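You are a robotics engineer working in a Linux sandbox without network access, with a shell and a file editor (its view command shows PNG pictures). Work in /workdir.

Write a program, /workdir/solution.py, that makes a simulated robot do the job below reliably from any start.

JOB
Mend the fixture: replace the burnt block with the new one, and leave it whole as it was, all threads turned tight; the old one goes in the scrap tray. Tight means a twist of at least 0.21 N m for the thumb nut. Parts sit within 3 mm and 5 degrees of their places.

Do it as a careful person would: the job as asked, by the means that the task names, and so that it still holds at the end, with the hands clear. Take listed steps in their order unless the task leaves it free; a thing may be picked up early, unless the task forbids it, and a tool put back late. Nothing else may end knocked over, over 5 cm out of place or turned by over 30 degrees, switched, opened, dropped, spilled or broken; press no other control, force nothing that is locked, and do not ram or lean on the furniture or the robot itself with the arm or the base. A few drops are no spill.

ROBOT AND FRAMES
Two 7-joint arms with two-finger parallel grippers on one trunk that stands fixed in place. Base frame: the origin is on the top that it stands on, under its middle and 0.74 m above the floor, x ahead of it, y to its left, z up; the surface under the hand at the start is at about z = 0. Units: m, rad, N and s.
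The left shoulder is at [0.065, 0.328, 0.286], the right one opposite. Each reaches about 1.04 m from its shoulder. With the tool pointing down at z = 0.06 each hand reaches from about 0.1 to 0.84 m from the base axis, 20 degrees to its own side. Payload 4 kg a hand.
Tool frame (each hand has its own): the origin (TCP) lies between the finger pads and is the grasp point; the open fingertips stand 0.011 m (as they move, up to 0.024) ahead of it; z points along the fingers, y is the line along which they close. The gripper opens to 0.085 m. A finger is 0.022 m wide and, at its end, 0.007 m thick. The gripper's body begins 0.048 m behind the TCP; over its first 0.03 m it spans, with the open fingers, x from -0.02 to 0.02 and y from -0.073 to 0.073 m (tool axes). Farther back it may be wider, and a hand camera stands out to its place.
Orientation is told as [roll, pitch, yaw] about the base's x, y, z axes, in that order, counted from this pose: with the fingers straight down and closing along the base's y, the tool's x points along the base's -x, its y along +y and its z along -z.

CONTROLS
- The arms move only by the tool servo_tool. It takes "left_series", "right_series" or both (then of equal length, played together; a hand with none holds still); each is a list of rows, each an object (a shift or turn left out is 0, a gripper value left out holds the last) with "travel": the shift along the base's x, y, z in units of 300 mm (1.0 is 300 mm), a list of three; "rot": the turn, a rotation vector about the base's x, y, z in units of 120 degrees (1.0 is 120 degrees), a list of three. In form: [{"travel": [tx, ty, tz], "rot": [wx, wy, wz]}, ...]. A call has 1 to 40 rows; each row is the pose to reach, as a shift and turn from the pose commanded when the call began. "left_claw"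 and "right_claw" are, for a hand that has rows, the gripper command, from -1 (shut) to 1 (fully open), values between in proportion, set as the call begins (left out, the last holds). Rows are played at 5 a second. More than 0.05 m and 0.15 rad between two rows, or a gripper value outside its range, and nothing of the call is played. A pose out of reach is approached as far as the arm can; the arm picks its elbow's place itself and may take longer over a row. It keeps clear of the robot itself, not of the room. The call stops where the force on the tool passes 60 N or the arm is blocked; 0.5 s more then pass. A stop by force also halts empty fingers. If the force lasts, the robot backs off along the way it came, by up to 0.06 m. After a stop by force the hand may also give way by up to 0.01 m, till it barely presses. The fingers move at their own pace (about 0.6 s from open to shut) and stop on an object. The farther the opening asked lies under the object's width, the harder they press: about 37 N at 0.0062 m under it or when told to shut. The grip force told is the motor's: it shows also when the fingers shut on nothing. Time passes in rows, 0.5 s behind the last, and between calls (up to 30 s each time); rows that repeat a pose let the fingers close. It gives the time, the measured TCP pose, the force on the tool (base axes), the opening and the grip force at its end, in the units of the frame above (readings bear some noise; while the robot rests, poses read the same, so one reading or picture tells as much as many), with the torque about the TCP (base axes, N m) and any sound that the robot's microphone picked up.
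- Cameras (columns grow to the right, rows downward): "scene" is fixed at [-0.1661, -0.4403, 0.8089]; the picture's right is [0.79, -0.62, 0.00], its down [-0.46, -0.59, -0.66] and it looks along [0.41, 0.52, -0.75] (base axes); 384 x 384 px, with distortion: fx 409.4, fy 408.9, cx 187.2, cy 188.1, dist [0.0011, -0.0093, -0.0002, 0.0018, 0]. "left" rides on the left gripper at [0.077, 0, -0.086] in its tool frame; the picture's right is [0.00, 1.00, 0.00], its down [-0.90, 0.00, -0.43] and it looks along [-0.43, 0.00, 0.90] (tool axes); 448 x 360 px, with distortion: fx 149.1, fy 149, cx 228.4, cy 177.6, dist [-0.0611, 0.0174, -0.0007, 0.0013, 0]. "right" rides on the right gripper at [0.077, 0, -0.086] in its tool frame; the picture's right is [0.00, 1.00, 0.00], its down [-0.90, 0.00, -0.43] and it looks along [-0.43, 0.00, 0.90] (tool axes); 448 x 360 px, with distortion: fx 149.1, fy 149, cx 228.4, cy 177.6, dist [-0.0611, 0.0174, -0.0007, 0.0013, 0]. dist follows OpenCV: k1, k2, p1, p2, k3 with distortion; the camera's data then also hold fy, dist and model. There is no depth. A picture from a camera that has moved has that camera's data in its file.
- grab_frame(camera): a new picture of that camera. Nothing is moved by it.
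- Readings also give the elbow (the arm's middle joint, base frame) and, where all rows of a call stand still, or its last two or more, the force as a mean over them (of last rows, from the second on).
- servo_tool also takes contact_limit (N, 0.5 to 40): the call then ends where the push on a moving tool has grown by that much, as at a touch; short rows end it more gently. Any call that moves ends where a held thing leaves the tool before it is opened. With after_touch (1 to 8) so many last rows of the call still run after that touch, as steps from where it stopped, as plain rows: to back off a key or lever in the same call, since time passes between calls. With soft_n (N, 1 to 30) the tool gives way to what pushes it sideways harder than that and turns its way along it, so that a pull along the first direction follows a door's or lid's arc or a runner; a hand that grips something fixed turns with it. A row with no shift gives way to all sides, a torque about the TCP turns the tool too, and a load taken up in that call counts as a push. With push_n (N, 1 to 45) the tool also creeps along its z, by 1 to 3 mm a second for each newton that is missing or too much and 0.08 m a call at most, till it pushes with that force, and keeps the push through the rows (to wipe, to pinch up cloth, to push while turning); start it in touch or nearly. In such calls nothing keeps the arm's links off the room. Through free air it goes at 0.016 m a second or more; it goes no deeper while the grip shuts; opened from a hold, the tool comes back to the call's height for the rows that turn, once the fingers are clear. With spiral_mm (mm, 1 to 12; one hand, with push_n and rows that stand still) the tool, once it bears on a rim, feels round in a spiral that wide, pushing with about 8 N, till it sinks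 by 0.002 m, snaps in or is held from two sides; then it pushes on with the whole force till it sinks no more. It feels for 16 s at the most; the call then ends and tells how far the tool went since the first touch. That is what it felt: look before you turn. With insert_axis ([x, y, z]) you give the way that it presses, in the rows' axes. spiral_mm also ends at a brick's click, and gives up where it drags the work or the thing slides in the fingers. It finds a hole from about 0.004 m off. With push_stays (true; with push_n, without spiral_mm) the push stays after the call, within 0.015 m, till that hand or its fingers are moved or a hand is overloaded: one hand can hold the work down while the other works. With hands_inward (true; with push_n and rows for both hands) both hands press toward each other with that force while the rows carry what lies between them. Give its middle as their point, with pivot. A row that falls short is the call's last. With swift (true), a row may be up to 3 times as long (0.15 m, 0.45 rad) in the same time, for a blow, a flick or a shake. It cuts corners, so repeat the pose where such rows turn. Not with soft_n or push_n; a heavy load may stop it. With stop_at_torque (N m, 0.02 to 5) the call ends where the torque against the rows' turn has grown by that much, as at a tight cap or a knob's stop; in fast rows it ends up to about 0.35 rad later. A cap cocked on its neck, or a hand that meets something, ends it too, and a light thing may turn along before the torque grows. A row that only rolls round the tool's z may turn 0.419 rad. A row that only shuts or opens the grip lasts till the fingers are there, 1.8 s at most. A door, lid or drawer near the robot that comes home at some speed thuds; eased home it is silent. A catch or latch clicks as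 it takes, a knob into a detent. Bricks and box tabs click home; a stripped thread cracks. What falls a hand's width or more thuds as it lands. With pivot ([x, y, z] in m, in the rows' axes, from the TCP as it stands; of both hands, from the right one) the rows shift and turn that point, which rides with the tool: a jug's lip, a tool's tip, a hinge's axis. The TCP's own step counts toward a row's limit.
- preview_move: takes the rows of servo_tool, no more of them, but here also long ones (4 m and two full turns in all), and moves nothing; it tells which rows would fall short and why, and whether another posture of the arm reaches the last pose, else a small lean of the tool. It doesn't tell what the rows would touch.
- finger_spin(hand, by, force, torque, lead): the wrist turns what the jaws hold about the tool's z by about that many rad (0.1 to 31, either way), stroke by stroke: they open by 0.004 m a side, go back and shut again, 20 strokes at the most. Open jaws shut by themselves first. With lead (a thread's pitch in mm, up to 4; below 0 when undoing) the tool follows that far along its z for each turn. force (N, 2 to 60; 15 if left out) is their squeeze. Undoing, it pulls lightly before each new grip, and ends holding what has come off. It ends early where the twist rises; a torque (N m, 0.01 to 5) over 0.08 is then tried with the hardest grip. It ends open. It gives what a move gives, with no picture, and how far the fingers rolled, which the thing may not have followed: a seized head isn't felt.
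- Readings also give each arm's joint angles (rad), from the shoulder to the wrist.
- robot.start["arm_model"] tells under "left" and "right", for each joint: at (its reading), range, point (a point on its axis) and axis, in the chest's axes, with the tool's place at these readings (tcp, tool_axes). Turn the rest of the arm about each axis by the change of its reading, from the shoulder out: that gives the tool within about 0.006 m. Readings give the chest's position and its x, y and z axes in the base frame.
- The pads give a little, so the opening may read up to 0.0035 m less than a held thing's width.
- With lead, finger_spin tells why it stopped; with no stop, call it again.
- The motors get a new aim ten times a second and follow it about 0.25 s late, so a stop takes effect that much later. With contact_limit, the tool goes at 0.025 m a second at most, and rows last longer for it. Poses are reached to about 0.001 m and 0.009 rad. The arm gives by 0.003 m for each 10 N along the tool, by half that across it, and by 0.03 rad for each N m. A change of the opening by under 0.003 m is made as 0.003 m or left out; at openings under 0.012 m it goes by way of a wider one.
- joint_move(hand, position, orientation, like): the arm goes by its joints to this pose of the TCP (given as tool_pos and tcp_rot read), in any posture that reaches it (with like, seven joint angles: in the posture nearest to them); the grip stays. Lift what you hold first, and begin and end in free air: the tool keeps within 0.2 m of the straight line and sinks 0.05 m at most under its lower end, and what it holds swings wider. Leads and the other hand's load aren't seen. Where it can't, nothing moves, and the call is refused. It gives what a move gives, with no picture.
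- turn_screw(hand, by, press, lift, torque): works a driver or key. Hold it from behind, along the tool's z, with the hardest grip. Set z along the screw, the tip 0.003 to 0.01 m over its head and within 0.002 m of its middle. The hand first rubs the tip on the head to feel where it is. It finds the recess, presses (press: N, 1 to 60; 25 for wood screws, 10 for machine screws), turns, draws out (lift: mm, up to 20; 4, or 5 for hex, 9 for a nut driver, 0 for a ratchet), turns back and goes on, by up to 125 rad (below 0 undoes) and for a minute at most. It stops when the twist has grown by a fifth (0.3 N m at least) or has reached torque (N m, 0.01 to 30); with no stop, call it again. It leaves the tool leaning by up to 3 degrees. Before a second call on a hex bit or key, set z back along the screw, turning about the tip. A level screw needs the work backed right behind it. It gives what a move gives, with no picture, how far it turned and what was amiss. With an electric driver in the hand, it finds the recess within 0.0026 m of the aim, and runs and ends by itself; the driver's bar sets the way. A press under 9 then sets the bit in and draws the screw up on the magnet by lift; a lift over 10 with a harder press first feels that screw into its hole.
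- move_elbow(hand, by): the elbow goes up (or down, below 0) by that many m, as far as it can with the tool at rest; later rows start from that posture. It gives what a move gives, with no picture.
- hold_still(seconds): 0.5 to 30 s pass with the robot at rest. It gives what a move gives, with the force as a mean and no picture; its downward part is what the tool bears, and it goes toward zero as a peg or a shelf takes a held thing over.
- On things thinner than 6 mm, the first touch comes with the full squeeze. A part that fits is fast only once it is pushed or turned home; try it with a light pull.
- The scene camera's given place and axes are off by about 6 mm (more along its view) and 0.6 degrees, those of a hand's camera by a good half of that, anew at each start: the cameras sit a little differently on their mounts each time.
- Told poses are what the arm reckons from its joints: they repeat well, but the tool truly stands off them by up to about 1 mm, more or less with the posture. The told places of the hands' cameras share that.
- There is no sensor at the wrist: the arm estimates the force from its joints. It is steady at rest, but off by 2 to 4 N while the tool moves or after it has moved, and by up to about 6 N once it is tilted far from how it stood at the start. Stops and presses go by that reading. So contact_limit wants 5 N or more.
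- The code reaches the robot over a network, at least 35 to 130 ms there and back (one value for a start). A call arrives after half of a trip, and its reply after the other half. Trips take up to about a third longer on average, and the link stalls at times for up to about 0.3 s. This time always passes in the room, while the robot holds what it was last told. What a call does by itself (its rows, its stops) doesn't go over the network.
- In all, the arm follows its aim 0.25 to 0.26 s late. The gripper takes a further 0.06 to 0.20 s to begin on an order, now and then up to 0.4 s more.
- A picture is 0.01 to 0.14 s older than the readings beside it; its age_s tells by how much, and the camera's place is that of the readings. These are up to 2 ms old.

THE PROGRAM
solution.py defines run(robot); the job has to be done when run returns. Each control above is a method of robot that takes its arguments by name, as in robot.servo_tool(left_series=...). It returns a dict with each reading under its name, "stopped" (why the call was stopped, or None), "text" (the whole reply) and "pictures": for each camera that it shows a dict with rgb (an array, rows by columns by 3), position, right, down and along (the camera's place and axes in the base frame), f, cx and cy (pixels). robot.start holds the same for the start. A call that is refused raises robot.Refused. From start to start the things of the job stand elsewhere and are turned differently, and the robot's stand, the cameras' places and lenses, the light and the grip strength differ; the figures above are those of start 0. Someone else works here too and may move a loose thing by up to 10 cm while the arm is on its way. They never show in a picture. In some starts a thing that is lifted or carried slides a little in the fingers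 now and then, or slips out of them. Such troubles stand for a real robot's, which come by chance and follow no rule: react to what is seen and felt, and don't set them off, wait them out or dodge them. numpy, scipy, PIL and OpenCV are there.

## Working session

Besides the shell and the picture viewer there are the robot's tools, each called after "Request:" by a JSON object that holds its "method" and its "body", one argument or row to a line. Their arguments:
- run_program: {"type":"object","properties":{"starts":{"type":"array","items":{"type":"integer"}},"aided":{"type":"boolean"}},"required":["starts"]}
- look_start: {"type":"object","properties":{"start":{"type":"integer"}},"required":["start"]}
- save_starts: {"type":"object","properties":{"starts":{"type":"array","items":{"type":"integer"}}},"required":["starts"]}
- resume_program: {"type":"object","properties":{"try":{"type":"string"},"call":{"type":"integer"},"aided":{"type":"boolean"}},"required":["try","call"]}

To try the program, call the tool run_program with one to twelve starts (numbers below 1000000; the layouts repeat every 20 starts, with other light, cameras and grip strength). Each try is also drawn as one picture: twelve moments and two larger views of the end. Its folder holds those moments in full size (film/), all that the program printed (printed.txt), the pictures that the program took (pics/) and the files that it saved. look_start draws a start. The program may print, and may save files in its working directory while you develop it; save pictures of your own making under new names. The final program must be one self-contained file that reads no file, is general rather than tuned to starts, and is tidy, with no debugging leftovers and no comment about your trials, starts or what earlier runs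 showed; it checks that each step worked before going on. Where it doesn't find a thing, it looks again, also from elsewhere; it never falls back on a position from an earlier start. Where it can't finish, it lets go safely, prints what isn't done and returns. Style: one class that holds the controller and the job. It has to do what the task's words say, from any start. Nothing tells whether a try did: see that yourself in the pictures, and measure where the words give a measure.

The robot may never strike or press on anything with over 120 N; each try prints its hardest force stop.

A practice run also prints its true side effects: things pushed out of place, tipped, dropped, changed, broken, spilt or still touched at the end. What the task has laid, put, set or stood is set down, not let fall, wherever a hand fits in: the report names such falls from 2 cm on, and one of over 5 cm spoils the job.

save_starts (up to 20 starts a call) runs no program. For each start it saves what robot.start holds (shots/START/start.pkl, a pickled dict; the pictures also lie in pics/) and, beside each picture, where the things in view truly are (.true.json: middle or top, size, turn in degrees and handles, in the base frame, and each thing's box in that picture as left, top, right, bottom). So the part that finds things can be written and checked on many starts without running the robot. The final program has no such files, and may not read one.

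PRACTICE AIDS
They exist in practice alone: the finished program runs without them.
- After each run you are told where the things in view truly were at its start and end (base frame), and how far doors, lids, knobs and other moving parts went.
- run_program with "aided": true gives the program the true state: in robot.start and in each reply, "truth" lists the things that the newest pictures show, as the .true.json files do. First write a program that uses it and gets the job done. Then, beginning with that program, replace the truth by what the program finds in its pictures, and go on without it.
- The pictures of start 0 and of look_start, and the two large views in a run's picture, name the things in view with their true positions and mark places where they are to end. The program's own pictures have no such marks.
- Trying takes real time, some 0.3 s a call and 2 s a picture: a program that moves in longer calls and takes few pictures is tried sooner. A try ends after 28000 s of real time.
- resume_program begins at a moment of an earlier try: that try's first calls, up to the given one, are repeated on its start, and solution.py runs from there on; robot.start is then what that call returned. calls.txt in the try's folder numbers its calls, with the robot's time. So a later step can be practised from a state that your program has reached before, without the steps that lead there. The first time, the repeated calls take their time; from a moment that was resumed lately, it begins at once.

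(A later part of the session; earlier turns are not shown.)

```bash
cd /workdir; ls; ls dev runs | head -150; cmp src/mend.py solution.py && echo same; sed -n 1,330p src/mend.py
```

```text
dev
pics
runs
shots
solution.py
src
start0
dev:
base.py
build.sh
cases.py
collect.py
colstat.py
ed.py
ev.sh
hooks.py
mend_027.py
mend_030.py
mend_031.py
mend_033.py
mend_035.py
mend_043.py
mont.py
mv.sh
off.py
short.py
sum.py
t_cal.py
t_col.py
t_det.py
t_dim.py
t_dim2.py
t_dim3.py
t_first.py
t_flip.py
t_guess.py
t_m.py
t_model.py
t_model2.py
t_pool.py
t_room.py
t_rule.py
t_wb.py
vis.py
x_beside.py
x_drop.py
x_park.py
x_slip.py
x_tight.py

runs:
002_start0
003_start0
004_start0
005_start0
006_start0
007_start0
008_start0
009_start0
010_start0
011_start0
012_start0
013_start0
013_start20
014_start0
014_start1
014_start12
014_start15
015_start0
016_start0
016_start1
016_start11
016_start12
016_start15
016_start17
016_start19
016_start2
016_start3
016_start5
016_start7
016_start9
017_start0
017_start17
017_start3
018_start0
018_start12
018_start17
018_start3
019_start13
020_start0
020_start12
020_start13
020_start17
020_start19
020_start3
021_start13
021_start17
022_start13
023_start0
023_start1
023_start11
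023_start12
023_start15
023_start16
023_start19
023_start2
023_start3
023_start5
023_start7
023_start9
024_start0
024_start10
024_start13
024_start14
024_start15
024_start16
024_start17
024_start18
024_start2
024_start4
024_start6
024_start8
025_start12
025_start3
026_start10
026_start11
026_start12
026_start13
026_start14
026_start17
026_start18
026_start19
026_start4
026_start6
026_start7
026_start8
027_start0
027_start1
027_start13
027_start15
027_start16
027_start2
027_start5
027_start9
028_start20
028_start21
028_start22
028_start23
028_start24
028_start25
028_start26
028_start27
028_start29
028_start33
028_start35
028_start36
029_start27
same
"""Mends the pin fixture: takes it apart, swaps the burnt block for the new one and builds it up again.

Things are found by fitting models of their edges to the pictures of the working hand's camera.
A frame is a 4 x 4 matrix. A tool pose is [x, y, z, yaw, tilt about x, tilt about y]; its yaw runs on
beyond a full turn, as the wrist does.
"""
from contextlib import suppress
from functools import lru_cache
from itertools import groupby, product
from types import SimpleNamespace as Record

import cv2
import numpy as np
from scipy.spatial.transform import Rotation


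# ---------------------------------------------------------------- geometry

def frame(position=(0, 0, 0), turn=(0, 0, 0)):
    result = np.eye(4)
    result[:3, :3] = cv2.Rodrigues(np.array(turn, float))[0]
    result[:3, 3] = position
    return result


def apply(transform, points):
    return np.asarray(points, float) @ transform[:3, :3].T + transform[:3, 3]


def tool_frame(pose):
    return frame(pose[:3], (pose[4], pose[5], 0)) @ frame(turn=(0, 0, pose[3])) @ np.diag([-1.0, 1, -1, 1])


def tool_pose(tool):
    tilt = tilt_of(-tool[:3, 2])
    return np.r_[tool[:3, 3], heading(-tool[:3, 0] @ frame(turn=(*tilt, 0))[:3, :3]), tilt]


def heading(vector):
    return np.arctan2(vector[1], vector[0])


def direction(angle):
    return np.array([np.cos(angle), np.sin(angle)])


def wrap(angle, period=2 * np.pi):
    return (angle + period / 2) % period - period / 2


def tilt_of(axis):
    """The turn about x and y that takes the vertical into this axis."""
    return np.arctan2(np.hypot(*axis[:2]), axis[2]) * direction(heading(axis) + np.pi / 2)


def at_height(pose, z):
    return np.r_[pose[:2], z, pose[3:]]


def ramp(value, low, high):
    return np.clip((value - low) / (high - low), 0, 1)


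def prism(outline, bottom, top, is_round=False, drawn=True):
    """A convex upright solid; one without height is a mark on a face."""
    sides = np.roll(outline, -1, 0) - outline
    normals = np.c_[sides[:, 1], -sides[:, 0]] / np.linalg.norm(sides, axis=1)[:, None]
    walls = np.c_[normals, np.zeros(len(outline)), (normals * outline).sum(1)]
    return Record(outline=outline, bottom=bottom, top=top, is_round=is_round, drawn=drawn,
                  planes=np.r_[walls, [[0, 0, 1, top], [0, 0, -1, -bottom]]],
                  corners=np.array([(x, y, z) for z in (bottom, top) for x, y in outline]))


def box(length, width, bottom, top, x=0.0, y=0.0, drawn=True):
    outline = np.array([[1, 1], [-1, 1], [-1, -1], [1, -1]]) * [length / 2, width / 2] + [x, y]
    return prism(outline, bottom, top, False, drawn)


def disc(diameter, bottom, top, x=0.0, y=0.0, drawn=True):
    outline = direction(np.arange(16) * np.pi / 8).T * diameter * 0.506 + [x, y]
    return prism(outline, bottom, top, True, drawn)


def shifted(solids, by):
    return [prism(s.outline + by[:2], s.bottom + by[2], s.top + by[2], s.is_round, s.drawn) for s in solids]


def hidden(solids, points, eye, margin):
    """Tells which of the points the solids, grown by the margin, hide from the eye."""
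    result = np.zeros(len(points), bool)
    for solid in solids:
        if solid.top > solid.bottom:
            room = solid.planes[:, 3] + margin - points @ solid.planes[:, :3].T
            rate = (eye - points) @ solid.planes[:, :3].T
            rate[np.abs(rate) < 1e-12] = 1e-12
            enters = np.where(rate < 0, room / rate, 0).max(1)
            leaves = np.where(rate > 0, room / rate, 1).min(1)
            result |= enters < leaves
    return result


def edge_points(solids, eye, with_sides):
    """Points along the top rims of the drawn solids, or along all edges, with the edges' directions."""
    starts, ends = [], []
    for solid in (s for s in solids if s.drawn or with_sides):
        low, high = np.split(solid.corners, 2)
        starts.append(high)
        ends.append(np.roll(high, -1, 0))
        if with_sides and solid.top > solid.bottom + 0.003:
            facing = solid.planes[:-2, :3] @ eye > solid.planes[:-2, 3]
            upright = (facing != np.roll(facing, 1)) | (not solid.is_round)
            starts += [low, low[upright]]
            ends += [np.roll(low, -1, 0), high[upright]]
    starts, spans = np.concatenate(starts), np.concatenate(ends) - np.concatenate(starts)
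    lengths = np.linalg.norm(spans, axis=1)
    counts = np.ceil(lengths / 0.004).astype(int)
    edge = np.repeat(np.arange(len(counts)), counts)
    along = np.concatenate([(np.arange(count) + 0.5) / count for count in counts])
    return starts[edge] + spans[edge] * along[:, None], spans[edge] / lengths[edge, None]


def fingertip(gap):
    """How far the fingertips stand ahead of the TCP at this opening."""
    return np.sqrt(0.0572 ** 2 - (gap / 2 - 0.005) ** 2) - 0.0332


def gripper_hulls(gap):
    """Corners of convex pieces that enclose fingers, links and palm, in the tool frame."""
    pad, tip = gap / 2, fingertip(gap)
    pieces = [
        [(0.011, pad, tip), (0.011, pad + 0.008, tip), (0.011, pad + 0.016, tip - 0.012),
         (0.0135, pad + 0.022, tip - 0.036), (0.011, pad, tip - 0.038)],
        [(0.0195, pad + 0.002, tip - 0.04), (0.0195, pad + 0.014, tip - 0.038), (0.0195, 0.02, -0.09),
         (0.0195, 0.007, -0.08)],
        [(0.0135, pad + 0.01, tip - 0.04), (0.0135, pad + 0.027, tip - 0.036),
         (0.0135, 0.045 + 0.65 * pad, -0.072), (0.0135, 0.03, -0.085)],
        [(0.02, 0, -0.05), (0.02, 0.022, -0.05), (0.0375, 0.04, -0.088), (0.0375, 0, -0.088)]]
    return [np.array([(front * x, side * y, z) for x, y, z in piece for front in (-1, 1)])
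            for piece in pieces for side in (-1, 1)]


@lru_cache
def hand_points(gap):
    """Points that fill the gripper, its camera and the wrist, in the tool frame."""
    hulls = gripper_hulls(gap) + [box(0.05, 0.09, -0.12, -0.075, 0.08).corners,
                                  box(0.09, 0.09, -0.36, -0.11).corners]
    return np.concatenate([(share * hull[:, None] + (1 - share) * hull).reshape(-1, 3)
                           for hull in hulls for share in (0.25, 0.5)])


# ---------------------------------------------------------------- what the job is made of

SIDES = {'left': 1, 'right': -1}
SHOULDER = np.array([0.065, 0.328, 0.286])
UPPER_ARM, FOREARM, WRIST_BEHIND_TCP = 0.421, 0.314, 0.31
# The left arm's column, and the mast with its foot; then the circles outside which a hand can turn freely.
POSTS = [disc(0.13, 0, 0.7, 0.06, 0.33), box(0.13, 0.05, 0, 0.7, -0.045), box(0.19, 0.055, 0, 0.125, -0.025),
         disc(0.1, 0, 0.1)]
ROUND_POSTS = (((0.06, 0.33), 0.19), ((-0.02, 0), 0.15))
WRIST_SWING = 0.75 * np.pi
TRAVEL_HEIGHT, OVERVIEW_HEIGHT, CLEAR_HEIGHT = 0.145, 0.32, 0.39
# The hand can lean far with its camera up, but less far with its camera down.
FAR_LEAN, LEAN = 1.02, 0.55
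PRESS = 0.003
GOOD_FIT = 0.55
AT_REST = (0.005, 0.005, 0.0002, 0.002, 0.002, 0.1)
ANYHOW = (0.005, 0.005, 0.005, 0.15, 0.15, 0.15)
FLOORS = (0, 0.004, 0.012, 0.036, 0.076)

STUDS = (-0.06, 0.06)
STUD_TIP, THREAD_START, STUD_LEDGE = 0.0885, 0.0835, 0.076
PITCH, THREAD_TURNS = 0.00125, 6
TIGHTENING_TORQUE = 0.5
BASE_SIZE = np.array([0.1946, 0.103])
BASE = ([box(*BASE_SIZE, 0, 0.012)]
        + [disc(0.023, 0.012, 0.028, x, drawn=False) for x in STUDS]
        + [disc(0.008, 0.028, STUD_TIP, x, drawn=False) for x in STUDS]
        + [box(0.004, 0.025, 0.012, 0.017, x, drawn=False) for x in (-0.028, 0.028)])

UPRIGHT, ON_SIDE, ON_END, OVERTURNED = (0, 0, 0), (np.pi / 2, 0, 0), (0, np.pi / 2, 0), (np.pi, 0, 0)

# A kind's frame lies in the middle of its underside, x along its length. The fingertips stay `clear` above
# that underside, `rests` are the ways it can lie, `catches` the heights at which it can snag going on,
# and `sure` is the score at which a search accepts it.
NUT = Record(size=(0.03, 0.03, 0.015), is_round=True, colour='brass', sure=0.57, clear=0.0024,
             rests=(UPRIGHT, ON_END, OVERTURNED), catches=(STUD_TIP,),
             solids=[disc(0.03, 0.0045, 0.015), disc(0.015, 0, 0.0045)] + [disc(0.0085, z, z) for z in (0, 0.015)])
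SLEEVE = Record(size=(0.02, 0.02, 0.03), is_round=True, colour='pale', sure=0.7, clear=0.006,
                rests=(UPRIGHT, ON_END), catches=(STUD_TIP, STUD_LEDGE),
                solids=[disc(0.02, 0, 0.03)] + [disc(0.008, z, z) for z in (0, 0.03)])
BAR = Record(size=(0.152, 0.026, 0.022), is_round=False, colour='pale and red', sure=0.62, clear=0.009,
             rests=(UPRIGHT, ON_SIDE, OVERTURNED), catches=(STUD_TIP - 0.012, STUD_LEDGE - 0.012),
             solids=[box(0.152, 0.026, 0.012, 0.022), box(0.05, 0.024, 0, 0.012, drawn=False)]
             + [disc(0.009, z, z, x) for x, z in product(STUDS, (0.012, 0.022))])
PLATE = Record(size=(0.152, 0.056, 0.008), is_round=False, colour='grey', sure=0.62, clear=0.0018,
               rests=(UPRIGHT, OVERTURNED), catches=(STUD_TIP, STUD_LEDGE),
               solids=[box(0.152, 0.056, 0, 0.008)] + [box(0.025, 0.011, z, z) for z in (0, 0.008)]
               + [disc(0.009, z, z, x) for x, z in product(STUDS, (0, 0.008))]
               + [box(0.074, 0.004, 0.008, 0.01, 0, y) for y in (-0.026, 0.026)])
BLOCK = Record(size=(0.048, 0.03, 0.025), is_round=False, colour='brass', sure=0.52, clear=0.005,
               rests=(UPRIGHT, ON_SIDE, ON_END, OVERTURNED), catches=(0.017,),
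               solids=[box(0.048, 0.03, 0, 0.016), box(0.022, 0.009, 0.016, 0.025, drawn=False)])
BURNT_BLOCK = Record(**{**vars(BLOCK), 'colour': 'brown'})
TRAY = Record(size=(0.13, 0.1, 0.028), is_round=False, colour='red', sure=0.58, rests=(UPRIGHT,),
              solids=[box(0.13, 0.1, 0, 0.004, drawn=False), box(0.13, 0.1, 0.028, 0.028)]
              + [box(0.003, 0.1, 0, 0.028, x, drawn=False) for x in (-0.0635, 0.0635)]
              + [box(0.13, 0.003, 0, 0.028, 0, y, drawn=False) for y in (-0.0485, 0.0485)])

# Maps of the table top have x in their columns and y in their rows.
CELL, MAP_CORNER = 0.0025, np.array([-0.1, -0.6])
MAP = np.stack(np.meshgrid(np.arange(320), np.arange(480)), -1) * CELL + MAP_CORNER
WORK_AREA = (np.abs(MAP - (0.26, 0)) < (0.29, 0.52)).all(-1)


def cells(points):
    """The index of the map's cells under these points."""
    index = np.round((np.asarray(points)[..., :2] - MAP_CORNER) / CELL).astype(int)
    return np.clip(index[..., 1], 0, MAP.shape[0] - 1), np.clip(index[..., 0], 0, MAP.shape[1] - 1)


def brush(size):
    return cv2.getStructuringElement(cv2.MORPH_ELLIPSE, (size, size))


def distance_from(mask):
    return cv2.distanceTransform((mask == 0).astype(np.uint8), cv2.DIST_L2, 5) * CELL


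def is_clear(pose, width, heights):
    """Tells whether the hand, opened for this width, is above all heights at the pose."""
    points = apply(tool_frame(pose), hand_points(width + 0.014))
    return (points[:, 2] > heights[cells(points)]).all()


def crowding(pose, width, obstacles):
    """The share of the hand that is low over obstacles at the pose."""
    points = apply(tool_frame(pose), hand_points(width + 0.014))
    return np.mean(obstacles[cells(points)] * (points[:, 2] < 0.27))


def middle(kind, pose):
    return apply(pose, (0, 0, kind.size[2] / 2))


def span(kind, pose):
    """The heights of a thing's lowest and highest points."""
    heights = apply(pose, np.concatenate([solid.corners for solid in kind.solids]))[:, 2]
    return heights.min(), heights.max()


def jogged(kind, pose, shift, turn):
    """The frame of a thing that is turned about its middle and shifted."""
    centre = middle(kind, pose)
    return frame(centre + shift, turn) @ frame(-centre) @ pose


def laid(kind, turned, place, floor):
    """The frame of a thing that is turned this way and rests on the floor with its middle over the place."""
    return frame((*(place[:2] - middle(kind, turned)[:2]), floor - span(kind, turned)[0])) @ turned


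def settled(kind, pose, floor):
    """The frame of a thing that has come to rest from this one, on the side that was lowest."""
    up = max((sign * pose[:3, axis] for axis, sign in product(range(3), (1, -1))), key=lambda axis: axis[2])
    return laid(kind, frame(turn=(*-tilt_of(up), 0)) @ pose, middle(kind, pose), floor)


def overturned(kind, pose):
    """The frame of a thing that is turned over while its main body stays in place."""
    return pose @ frame((0, 0, kind.solids[0].bottom + kind.solids[0].top), OVERTURNED)


def righted(kind, pose):
    """The same frame, but with its z upward for a sleeve, whose ends are alike."""
    return overturned(kind, pose) if kind is SLEEVE and pose[2, 2] < -0.1 else pose


def is_level(pose):
    return pose[2, 2] > 0.999


# ---------------------------------------------------------------- pictures

def project(view, points, camera=None):
    camera = view.camera if camera is None else camera
    local = (points - camera[:3, 3]) @ camera[:3, :3]
    depth = np.maximum(local[..., 2], 1e-3)
    x, y = local[..., 0] / depth, local[..., 1] / depth
    fx, fy, cx, cy, k1, k2, p1, p2, k3 = view.lens
    r = np.minimum(x * x + y * y, 6)
    return np.clip(np.stack([fx * (x * k + 2 * p1 * x * y + p2 * (r + 2 * x * x)) + cx,
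                             fy * (y * k + p1 * (r + 2 * y * y) + 2 * p2 * x * y) + cy], -1), -5000, 5000)


def sample(image, pixels):
    flat = pixels.reshape(-1, 2).astype(np.float32)
    padded = np.pad(flat, ((0, 1024 - len(flat) % 1024), (0, 0))).reshape(-1, 1024, 2)
    values = cv2.remap(image, padded, None, cv2.INTER_LINEAR).reshape(-1, *image.shape[2:])
    return values[:len(flat)].reshape(pixels.shape[:-1] + image.shape[2:])


def from_above(view, image, z):
    """The map that the picture gives of the level plane at this height."""
    return sample(image, project(view, np.dstack([MAP, np.full(MAP.shape[:2], z)])))


def silhouette(view, hulls):
    mask = np.zeros(view.image.shape[:2], np.float32)
    for hull in hulls:
        cv2.fillConvexPoly(mask, cv2.convexHull(np.round(project(view, hull)).astype(np.int32)), 1.0)
    return mask


def hulls_of(things):
    return [apply(pose, s.corners) for solids, pose in things for s in solids if s.top > s.bottom]


def place_camera(view, camera):
    """Sets where the view was taken from, and masks the gripper in it."""
    view.camera = camera
    gripper = [] if view.tool is None else [apply(view.tool, hull) for hull in gripper_hulls(view.gap)]
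    view.open = cv2.erode(1 - silhouette(view, gripper), np.ones((3, 3), np.uint8), borderValue=0)


def camera_frame(picture):
    axes = Rotation.from_matrix(np.array([picture['right'], picture['down'], picture['along']]).T)
    return frame(picture['position'], axes.as_rotvec())
```

```bash
cd /workdir; sed -n 330,720p src/mend.py
```

```text
def make_view(picture, camera, tool=None, gap=None):
    """A picture with its camera, and with a map for each colour that matters."""
    lens = (picture['f'], picture.get('fy', picture['f']), picture['cx'] - 0.5, picture['cy'] - 0.5,
            *picture.get('dist', [0] * 5))
    view = Record(told=camera, tool=tool, gap=gap, lens=lens,
                  image=cv2.GaussianBlur(picture['rgb'].astype(np.float32), (0, 0), 0.6))
    place_camera(view, view.told)
    balanced = view.image
    if tool is not None:
        gripper = view.image[cv2.erode(1 - view.open, brush(15)) > 0]
        cast = gripper[np.ptp(gripper, axis=1) < 8 + 0.3 * gripper.mean(1)].mean(0)
        balanced = view.image * cast.mean() / cast
    log = np.log(balanced + 8)
    red, blue = log[..., 0] - log[..., 1], log[..., 2] - log[..., 1]
    grey = ramp(np.abs(blue - red), 0.2, 0.1) * ramp(np.abs(red), 0.28, 0.16)
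    warm = ramp(red, -0.08, 0.05) * ramp(red, 0.7, 0.5)
    glare = ramp(view.image[..., :2].min(-1), 225, 245)
    view.colours = {'mat': ramp(red + blue, -0.15, -0.35) * ramp(red, -0.15, -0.3) * ramp(blue, -0.45, -0.3),
                    'red': ramp(red, 0.35, 0.55) * ramp(blue, -0.45, -0.3),
                    'brass': np.maximum(warm * ramp(red - blue, 0.25, 0.5) * ramp(blue, -0.12, -0.28), glare),
                    'brown': warm * ramp(red - blue, 0.08, 0.2),
                    'grey': grey,
                    'pale': grey * ramp(balanced[..., 0], 60, 90)}
    view.colours['pale and red'] = np.maximum(view.colours['pale'], view.colours['red'])
    return view


def visible_edges(view, solids, pose, others, with_sides):
    """The model's edge points that the view can show, with their pixels and the edges' normals there."""
    eye = apply(np.linalg.inv(pose), view.camera[:3, 3])
    points, directions = edge_points(solids, eye, with_sides)
    seen = ~hidden(solids, points, eye, -0.0003)
    for other, other_pose in others:
        into = np.linalg.inv(other_pose) @ pose
        seen &= ~hidden(other, apply(into, points), apply(into, eye), 0.0005)
    pixels = project(view, apply(pose, points))
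    along = project(view, apply(pose, points + directions * 1e-4)) - pixels
    size = np.linalg.norm(along, axis=1)
    seen &= (sample(view.open, pixels) > 0.99) & (size > 0.01)
    return points[seen], pixels[seen], along[seen, ::-1] * [1, -1] / size[seen, None]


def edge_strength(view, pixels, normals):
    along = normals[..., ::-1] * [1, -1]
    step = sum(sample(view.image, pixels + along * k + normals * 0.75)
               - sample(view.image, pixels + along * k - normals * 0.75) for k in (-1, 0, 1))
    return np.linalg.norm(step, axis=-1) / 3


def best_shift(view, pixels, normals, reach):
    shifts = np.array(list(product(np.arange(-reach, reach + 1.0), repeat=2)))
    strength = edge_strength(view, pixels + shifts[:, None], normals[None])
    return shifts[(strength / (strength + 20)).mean(1).argmax()]


def match_edges(view, pixels, normals, reach):
    """For each pixel, the nearest strong edge along its normal and how far that edge can be trusted."""
    steps = np.arange(-reach - 0.5, reach + 0.51, 0.5)
    strength = edge_strength(view, pixels[:, None] + steps[:, None] * normals[:, None], normals[:, None])
    before, here, after = strength[:, :-2], strength[:, 1:-1], strength[:, 2:]
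    merit = ((here >= before) & (here > after)) * here / (here + 20) * np.exp(-0.5 * (steps[1:-1] / reach) ** 2)
    best = np.arange(len(pixels)), merit.argmax(1)
    curve = np.minimum(before[best] + after[best] - 2 * here[best], -1e-6)
    offsets = (steps[1:-1][best[1]] + 0.25 * (before[best] - after[best]) / curve) * (merit[best] > 0)
    return pixels + offsets[:, None] * normals, ramp(here[best], 5, 20) * (merit[best] > 0)


def fit_edges(views, solids, pose_of, spread, search, others=(), with_sides=False, camera_of=None):
    """Finds the parameters, each expected within its spread of 0, that lay the model's edges on the views'.

    Returns them, and for each point of the edges how well the views bear it out.
    """
    def errors(values):
        pose = pose_of(values)
        return np.concatenate([
            ((project(view, apply(pose, points), camera_of and camera_of(values, view)) - found) * normals).sum(1)
            for view, points, found, normals, _ in matches])

    x, spread = np.zeros(len(spread)), np.array(spread, float)
    for reach in (3, 3, 2, 1.5, 1.5) if search > 4 else (3, 2, 1.5):
        matches = []
        for view in views:
            if camera_of:
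                place_camera(view, camera_of(x, view))
            points, pixels, normals = visible_edges(view, solids, pose_of(x), others, with_sides)
            if len(points) >= 10:
                found, trust = match_edges(view, pixels + best_shift(view, pixels, normals, search), normals, reach)
                matches.append((view, points, found, normals, trust))
        if not matches:
            return x, np.zeros(1)
        trust = np.concatenate([match[-1] for match in matches])
        for step in range(1, 7):
            error = errors(x)
            slopes = np.stack([(errors(x + nudge / 100) - error) * 100 for nudge in np.diag(spread)], 1)
            weights = trust / (1 + (error / max(0.5, (reach + search) / step)) ** 2)
            x = x - spread * np.linalg.solve(slopes.T @ (slopes * weights[:, None]) + np.eye(len(x)),
                                             slopes.T @ (weights * error) + x / spread)
        search = 0
    return x, trust * np.exp(-0.5 * (errors(x) / 0.8) ** 2)


def cover(views, rewards, ground, kind, guess):
    """Shakes a thing about over the ground, ever less, keeping the frames that cover most of the views' rewards."""
    rng, corners, centre = np.random.default_rng(0), kind.solids[0].corners, middle(kind, guess)
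    points = apply(guess, rng.dirichlet(np.full(len(corners), 1 / len(corners)), 60) @ corners) - centre
    best, reach = np.zeros((1, 6)), 0.008 + 0.2 * kind.size[0]
    for scale in 0.7 ** np.arange(10):
        tries = rng.choice(best, 1000) + rng.normal(size=(1000, 6)) * scale * (reach, reach, 0.012, 0.12, 0.12, 0.45)
        moved = points @ Rotation.from_rotvec(-tries[:, 3:]).as_matrix() + centre + tries[:, None, :3]
        gains = sum(sample(reward, project(view, moved)) for view, reward in zip(views, rewards))
        gain = np.where(ground[cells(moved)] & (moved[..., 2] > 0), gains, -len(views)).mean(1)
        strayed = np.linalg.norm(moved[..., :2] - centre[:2], axis=-1).min(1) > 0.025
        best = tries[np.argsort(9 * strayed - gain)[:30]]
    return jogged(kind, guess, *np.split(best.mean(0), 2))


# ---------------------------------------------------------------- the controller and the job

class Mender:
    """Does the job with one arm, the one across from the fixture; the other waits at the side."""

    def __init__(self, robot):
        self.robot, self.reading = robot, robot.start
        self.aims, self.brackets = {}, {}
        for hand in SIDES:
            self.hand = hand
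            self.aim = self.measured()
            self.brackets[hand] = np.linalg.inv(tool_frame(self.aim)) @ camera_frame(robot.start['pictures'][hand])
        self.camera_error = np.eye(4)
        self.fixture = None
        self.good_posture = None
        self.held = None
        self.mat_seen = np.zeros(MAP.shape[:2], bool)
        self.taken_spots = []
        self.rng = np.random.default_rng(0)

        def part(name, kind, x=0.0, z=0.0):
            return Record(name=name, kind=kind, seat=np.array([x, 0, z]), pose=None, grip=None, width=None,
                          square=False, state='found', misses=0, doubts=0)

        self.nuts = [part('thumb nut', NUT, x, 0.076) for x in STUDS]
        self.bar = part('bridge bar', BAR, z=0.054)
        self.sleeves = [part('sleeve', SLEEVE, x, 0.036) for x in STUDS]
        self.plate = part('nest plate', PLATE, z=0.028)
        self.burnt = part('burnt block', BURNT_BLOCK, z=0.012)
        self.new = part('new block', BLOCK, z=0.012)
        self.tray = part('scrap tray', TRAY)
        self.stack = [self.burnt, self.plate, *self.sleeves, self.bar, *self.nuts]

    # ------------------------------------------------------------ the job

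    def run(self):
        steps = [('find the fixture', self.find_fixture), ('find the new block and the tray', self.survey_table)]
        steps += [(f'take off a {p.name}', self.take_off, p) for p in self.stack[:0:-1]]
        steps += [('put the burnt block in the tray', self.scrap)]
        steps += [(f'fit a {p.name}', self.put_on, p) for p in [self.new, *self.stack[1:]]]
        steps += [('check the finished job', self.inspect)]
        for number, (_, action, *parts) in enumerate(steps):
            try:
                action(*parts)
            except (RuntimeError, self.robot.Refused) as trouble:
                print(f'Stopped: {trouble}. Not done:', '; '.join(step[0] for step in steps[number:]))
                break
        self.withdraw()

    def take_off(self, part):
        self.bring(part, self.lay_aside, self.is_aside)

    def scrap(self):
        self.bring(self.burnt, self.lay_in_tray, self.is_in_tray)

    def put_on(self, part):
        for _ in range(3):
            self.bring(part, self.mount, self.is_mounted)
            if part.kind is not NUT or self.screw_on(part):
                return
            part.state = 'found'
        raise RuntimeError('a thumb nut will not go tight')

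    def bring(self, part, deliver, has_arrived):
        """Picks the part up and delivers it, from wherever it is, till it is seen to have arrived.

        A part that could not be gripped squarely is laid aside first, to be gripped anew.
        """
        for _ in range(14):
            self.regain_posture()
            self.find(part)
            if has_arrived(part):
                return
            if self.pick(part):
                (deliver if part.square else self.lay_aside)(part)
            elif part.misses % 3 == 2:
                self.make_room(part)
        raise RuntimeError(f'the {part.name} could not be brought to its place')

    def make_room(self, part):
        """Lays aside the nearest of the parts that lie on the mat close to this one, or else digs it out."""
        def spine(thing):
            along = np.linspace(-0.5, 0.5, 9) * (thing.kind.size[0] - thing.kind.size[1])
            return middle(thing.kind, thing.pose) + along[:, None] * thing.pose[:3, 0]

        def room(other):
            apart = np.linalg.norm(spine(other)[:, None] - spine(part), axis=-1).min()
            return apart - (other.kind.size[1] + part.kind.size[1]) / 2

        for other in sorted((*self.stack, self.new), key=room):
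            is_in_the_way = other is not part and room(other) < 0.03 and span(other.kind, other.pose)[0] < 0.003
            if is_in_the_way and self.pick(other):
                return self.lay_aside(other)
        if part.misses > 2:
            self.dig_out(part)

    def dig_out(self, part):
        """Frees a part that has fallen on the fixture or against it: the topmost part comes off for a while."""
        fitted = [other for other in (self.new, *self.stack) if other is not part and self.is_seated(other)]
        place = apply(np.linalg.inv(self.fixture), middle(part.kind, part.pose))
        if fitted and (np.abs(place[:2]) < BASE_SIZE / 2 + 0.04).all() and not self.is_lined_up(part):
            goes_back = fitted[-1].state == 'bedded'
            self.take_off(fitted[-1])
            self.take_off(part)
            if goes_back:
                self.put_on(fitted[-1])

    def inspect(self):
        for part in (self.bar, *self.nuts):
            self.find(part)
            if not self.is_seated(part):
                raise RuntimeError(f'the {part.name} is not in its place')
        self.scrap()

    def withdraw(self):
        try:
            if self.held:
                self.lay_aside(self.held)
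        except (RuntimeError, self.robot.Refused):
            self.set_down(self.held, at_height(self.aim, self.aim[2] - span(self.held.kind, self.held_pose())[0]))
        self.move(at_height(self.aim, max(self.aim[2], OVERVIEW_HEIGHT)))

    # ------------------------------------------------------------ where parts belong

    def seat_of(self, part, z=None):
        return self.fixture @ frame(part.seat if z is None else (*part.seat[:2], z))

    def offset(self, part):
        """Where the part is from its seat, in the fixture's axes."""
        return apply(np.linalg.inv(self.seat_of(part)), part.pose[:3, 3])

    def is_lined_up(self, part):
        turn = wrap(heading(part.pose[:, 0]) - heading(self.fixture[:, 0]), np.pi)
        return (np.hypot(*self.offset(part)[:2]) < 0.003 and part.pose[2, 2] > 0.997
                and (part.kind.is_round or abs(turn) < 0.08))

    def is_seated(self, part):
        return self.is_lined_up(part) and abs(self.offset(part)[2]) < 0.003

    def is_mounted(self, part):
        """Tells whether the part was felt to go all the way down, and is seen to have stayed there."""
        return (part.state == 'bedded' and self.is_lined_up(part)
                and self.offset(part)[2] < (0.01 if part.kind is NUT else 0.003))

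    def is_aside(self, part):
        return part.state == 'set down' and part.pose[2, 2] > 0.98 and part.pose[2, 3] < 0.003

    def is_in_tray(self, part):
        """Tells whether the part lies in the tray. One that fell in is set down anew, if the hand gets at it."""
        if part.state != 'set down' and part.misses < 6:
            return False
        self.find(self.tray)
        place = apply(np.linalg.inv(self.tray.pose), middle(part.kind, part.pose))
        return (np.abs(place) < [0.052, 0.037, 0.025]).all()

    # ------------------------------------------------------------ handling parts

    def pick(self, part):
        """Grips the part and lifts it; tells whether it is in the hand."""
        threaded = part.kind is NUT and self.is_lined_up(part) and part.pose[2, 3] < THREAD_START + 0.002
        if self.unscrew(part) if threaded else self.grasp(part):
            start = self.aim
            if not self.move(at_height(start, max(start[2] + 0.01, TRAVEL_HEIGHT)), step=0.01, guard=20) and self.held:
                self.set_down(part, start)
        part.misses = 0 if self.held else part.misses + 1
        return self.held is not None

    def grasp(self, part):
        """Shuts the fingers on the part, after a last look from close by if it lies loose."""
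        if self.is_seated(part):
            part.pose = self.seat_of(part)
        try:
            pose, width = self.choose(self.grasps(part), f'grip the {part.name}', part)
        except RuntimeError:
            return False
        across = tool_frame(pose)[:3, 1]
        back = np.cross(across, np.cross((0, 0, 1), across)) * max(0.03, np.ptp(span(part.kind, part.pose)) + 0.01)
        if not self.travel(pose + np.r_[back, 0, 0, 0], width + 0.014):
            return False
        if not self.is_lined_up(part):
            planned = part.pose
            if not self.lower(pose + np.r_[back, 0, 0, 0], step=0.01):
                return False
            if not self.confirm(part, self.look()) and not part.misses:
                return False
            shift = (middle(part.kind, part.pose) - middle(part.kind, planned)) * (1, 1, 0)
            if np.linalg.norm(shift) > 0.012 or part.pose[:3, 2] @ planned[:3, 2] < 0.9:
                return False
            part.pose = frame(shift) @ planned
            pose[:3] += shift
            self.move(pose + np.r_[back, 0, 0, 0])
        if self.straddle(part, pose) and self.close_on(width):
            self.take_hold(part, width)
            return True
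        self.open_to(max(width, self.gap()) + 0.014)
        return False

    def straddle(self, part, pose):
        """Lowers the open fingers round the part. After a miss, a little way down its sides will do."""
        if self.lower(pose, step=0.006):
            return True
        pose = np.r_[self.measured()[:3] + (0, 0, 0.002), pose[3:]]
        tips = apply(tool_frame(pose), (0, 0, fingertip(self.gap())))
        return part.misses > 0 and tips[2] < span(part.kind, part.pose)[1] - 0.003 and self.move(pose)

    def closings(self, part):
        """The lines along which the fingers can close on the part, with its width along each."""
        kind, axes = part.kind, part.pose[:3, :3].T
        lines = [(axes[k], kind.size[k]) for k in ((2,) if kind.is_round else (0, 1, 2)) if kind.size[k] < 0.06]
        if kind.is_round:
            first = (np.cross(axes[2], self.fixture[:3, 0]) if is_level(part.pose) else
                     (*direction(heading(axes[2]) + np.pi / 2), 0))
            lines += [(apply(frame(turn=axes[2] * k * np.pi / 8), first), kind.size[1]) for k in range(8)]
        return [(sign * line, width) for line, width in lines if abs(line[2]) < 0.85 for sign in (1, -1)]

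    def grasps(self, part):
        """Ways to grip the part, the more mixed the more often it was missed.

        A part that lies over is best taken with a lean, so that it can be stood up. Where room is short, it is
        taken off its middle; there the bar is thinner by its pad.
        """
        kind, centre = part.kind, middle(part.kind, part.pose)
        corners = np.clip(np.concatenate([solid.corners for solid in kind.solids]), -0.03, 0.03)
        clear = kind.clear if part.pose[2, 2] > 0.9 else 0.003
        is_long = kind.size[0] > 0.1
        places = (0, -0.02, 0.02, -0.04, 0.04, -0.06, 0.06) if is_long else (0, -0.007, 0.007)
        for (across, width), lean in product(self.closings(part), (0, -0.25, 0.25, -LEAN, LEAN, FAR_LEAN)):
            down = tool_frame(np.r_[0, 0, 0, heading(across) - np.pi / 2, 0, 0])
            down = down @ frame(turn=(-np.arcsin(across[2]), 0, 0))
            tool = down @ frame(turn=(0, lean, 0))
            up = righted(kind, tool_frame(np.zeros(6)) @ tool.T @ part.pose)[:3, 2]
            askew = np.linalg.norm(tilt_of(up))
            left_over = max(0, askew - (LEAN if up[0] > 0.3 else FAR_LEAN))
            reverses = part.grip is not None and tool[:3, 0] @ part.pose[:3, 0] * part.grip[0, 0] < -0.9
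            cost = ((askew > 0.04) + 3 * (width != kind.size[1]) + 0.3 * abs(lean) + 0.5 * askew + 2 * left_over
                    + 2 * abs(across[2]) + 0.6 * reverses)
            depth = ((apply(part.pose, corners) - centre) @ down[:3, 2]).max() - clear
            for along, short in product(places, (0, 0.003, 0.007)):
                if short < depth + (-0.002 if kind.is_round else 0.001):
                    pads = depth - short - 0.008 * np.cos(lean) - 0.011 * abs(np.sin(lean))
                    thinner = kind.solids[0].bottom * (abs(along) > 0.03 and width == kind.size[2])
                    place = (centre + along * (part.pose if is_long else tool)[:3, 0]
                             + thinner / 2 * part.pose[:3, 2] + pads * down[:3, 2])
                    pose = tool_pose(frame(place - tool[:3, 2] * (fingertip(width) - 0.008)) @ tool)
                    off_middle = abs(along) * (40 if is_long else 500)
                    yield cost + off_middle + 250 * short + part.misses * self.rng.random(), pose, width - thinner

    def take_hold(self, part, width):
        """Notes how the part lies in the fingers, which have just centred it."""
        level = tool_frame(np.zeros(6))
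        turned = level @ np.linalg.inv(tool_frame(np.r_[self.measured()[:3], self.aim[3:]])) @ part.pose
        turned[1, 3] -= middle(part.kind, turned)[1] * (width in part.kind.size)
        part.grip, part.width = level @ righted(part.kind, turned), width
        part.square = (is_level(part.pose) and is_level(turned) and width == part.kind.size[1]
                       and abs(turned[0, 3]) < 0.005)
        part.state, self.held = 'held', part

    def held_pose(self):
        return tool_frame(self.aim) @ self.held.grip

    def note_loss(self, part):
        """Notes that the part has left the fingers, and expects it under them."""
        pose = self.held_pose()
        part.pose = settled(part.kind, pose, self.heights([part])[cells(middle(part.kind, pose))])
        part.state, self.held = 'lost', None

    def sits_true(self, part):
        """Looks at the part in the fingers and measures it; tells whether it is still as it was gripped.

        Where the picture leaves doubt three times running, it is left to the feel of putting the part on.
        """
        view = self.look()
        guess = view.tool @ part.grip
        spread = (0.003, 0.0007, 0.0005, 0.005, 0.01, 0.01)
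```

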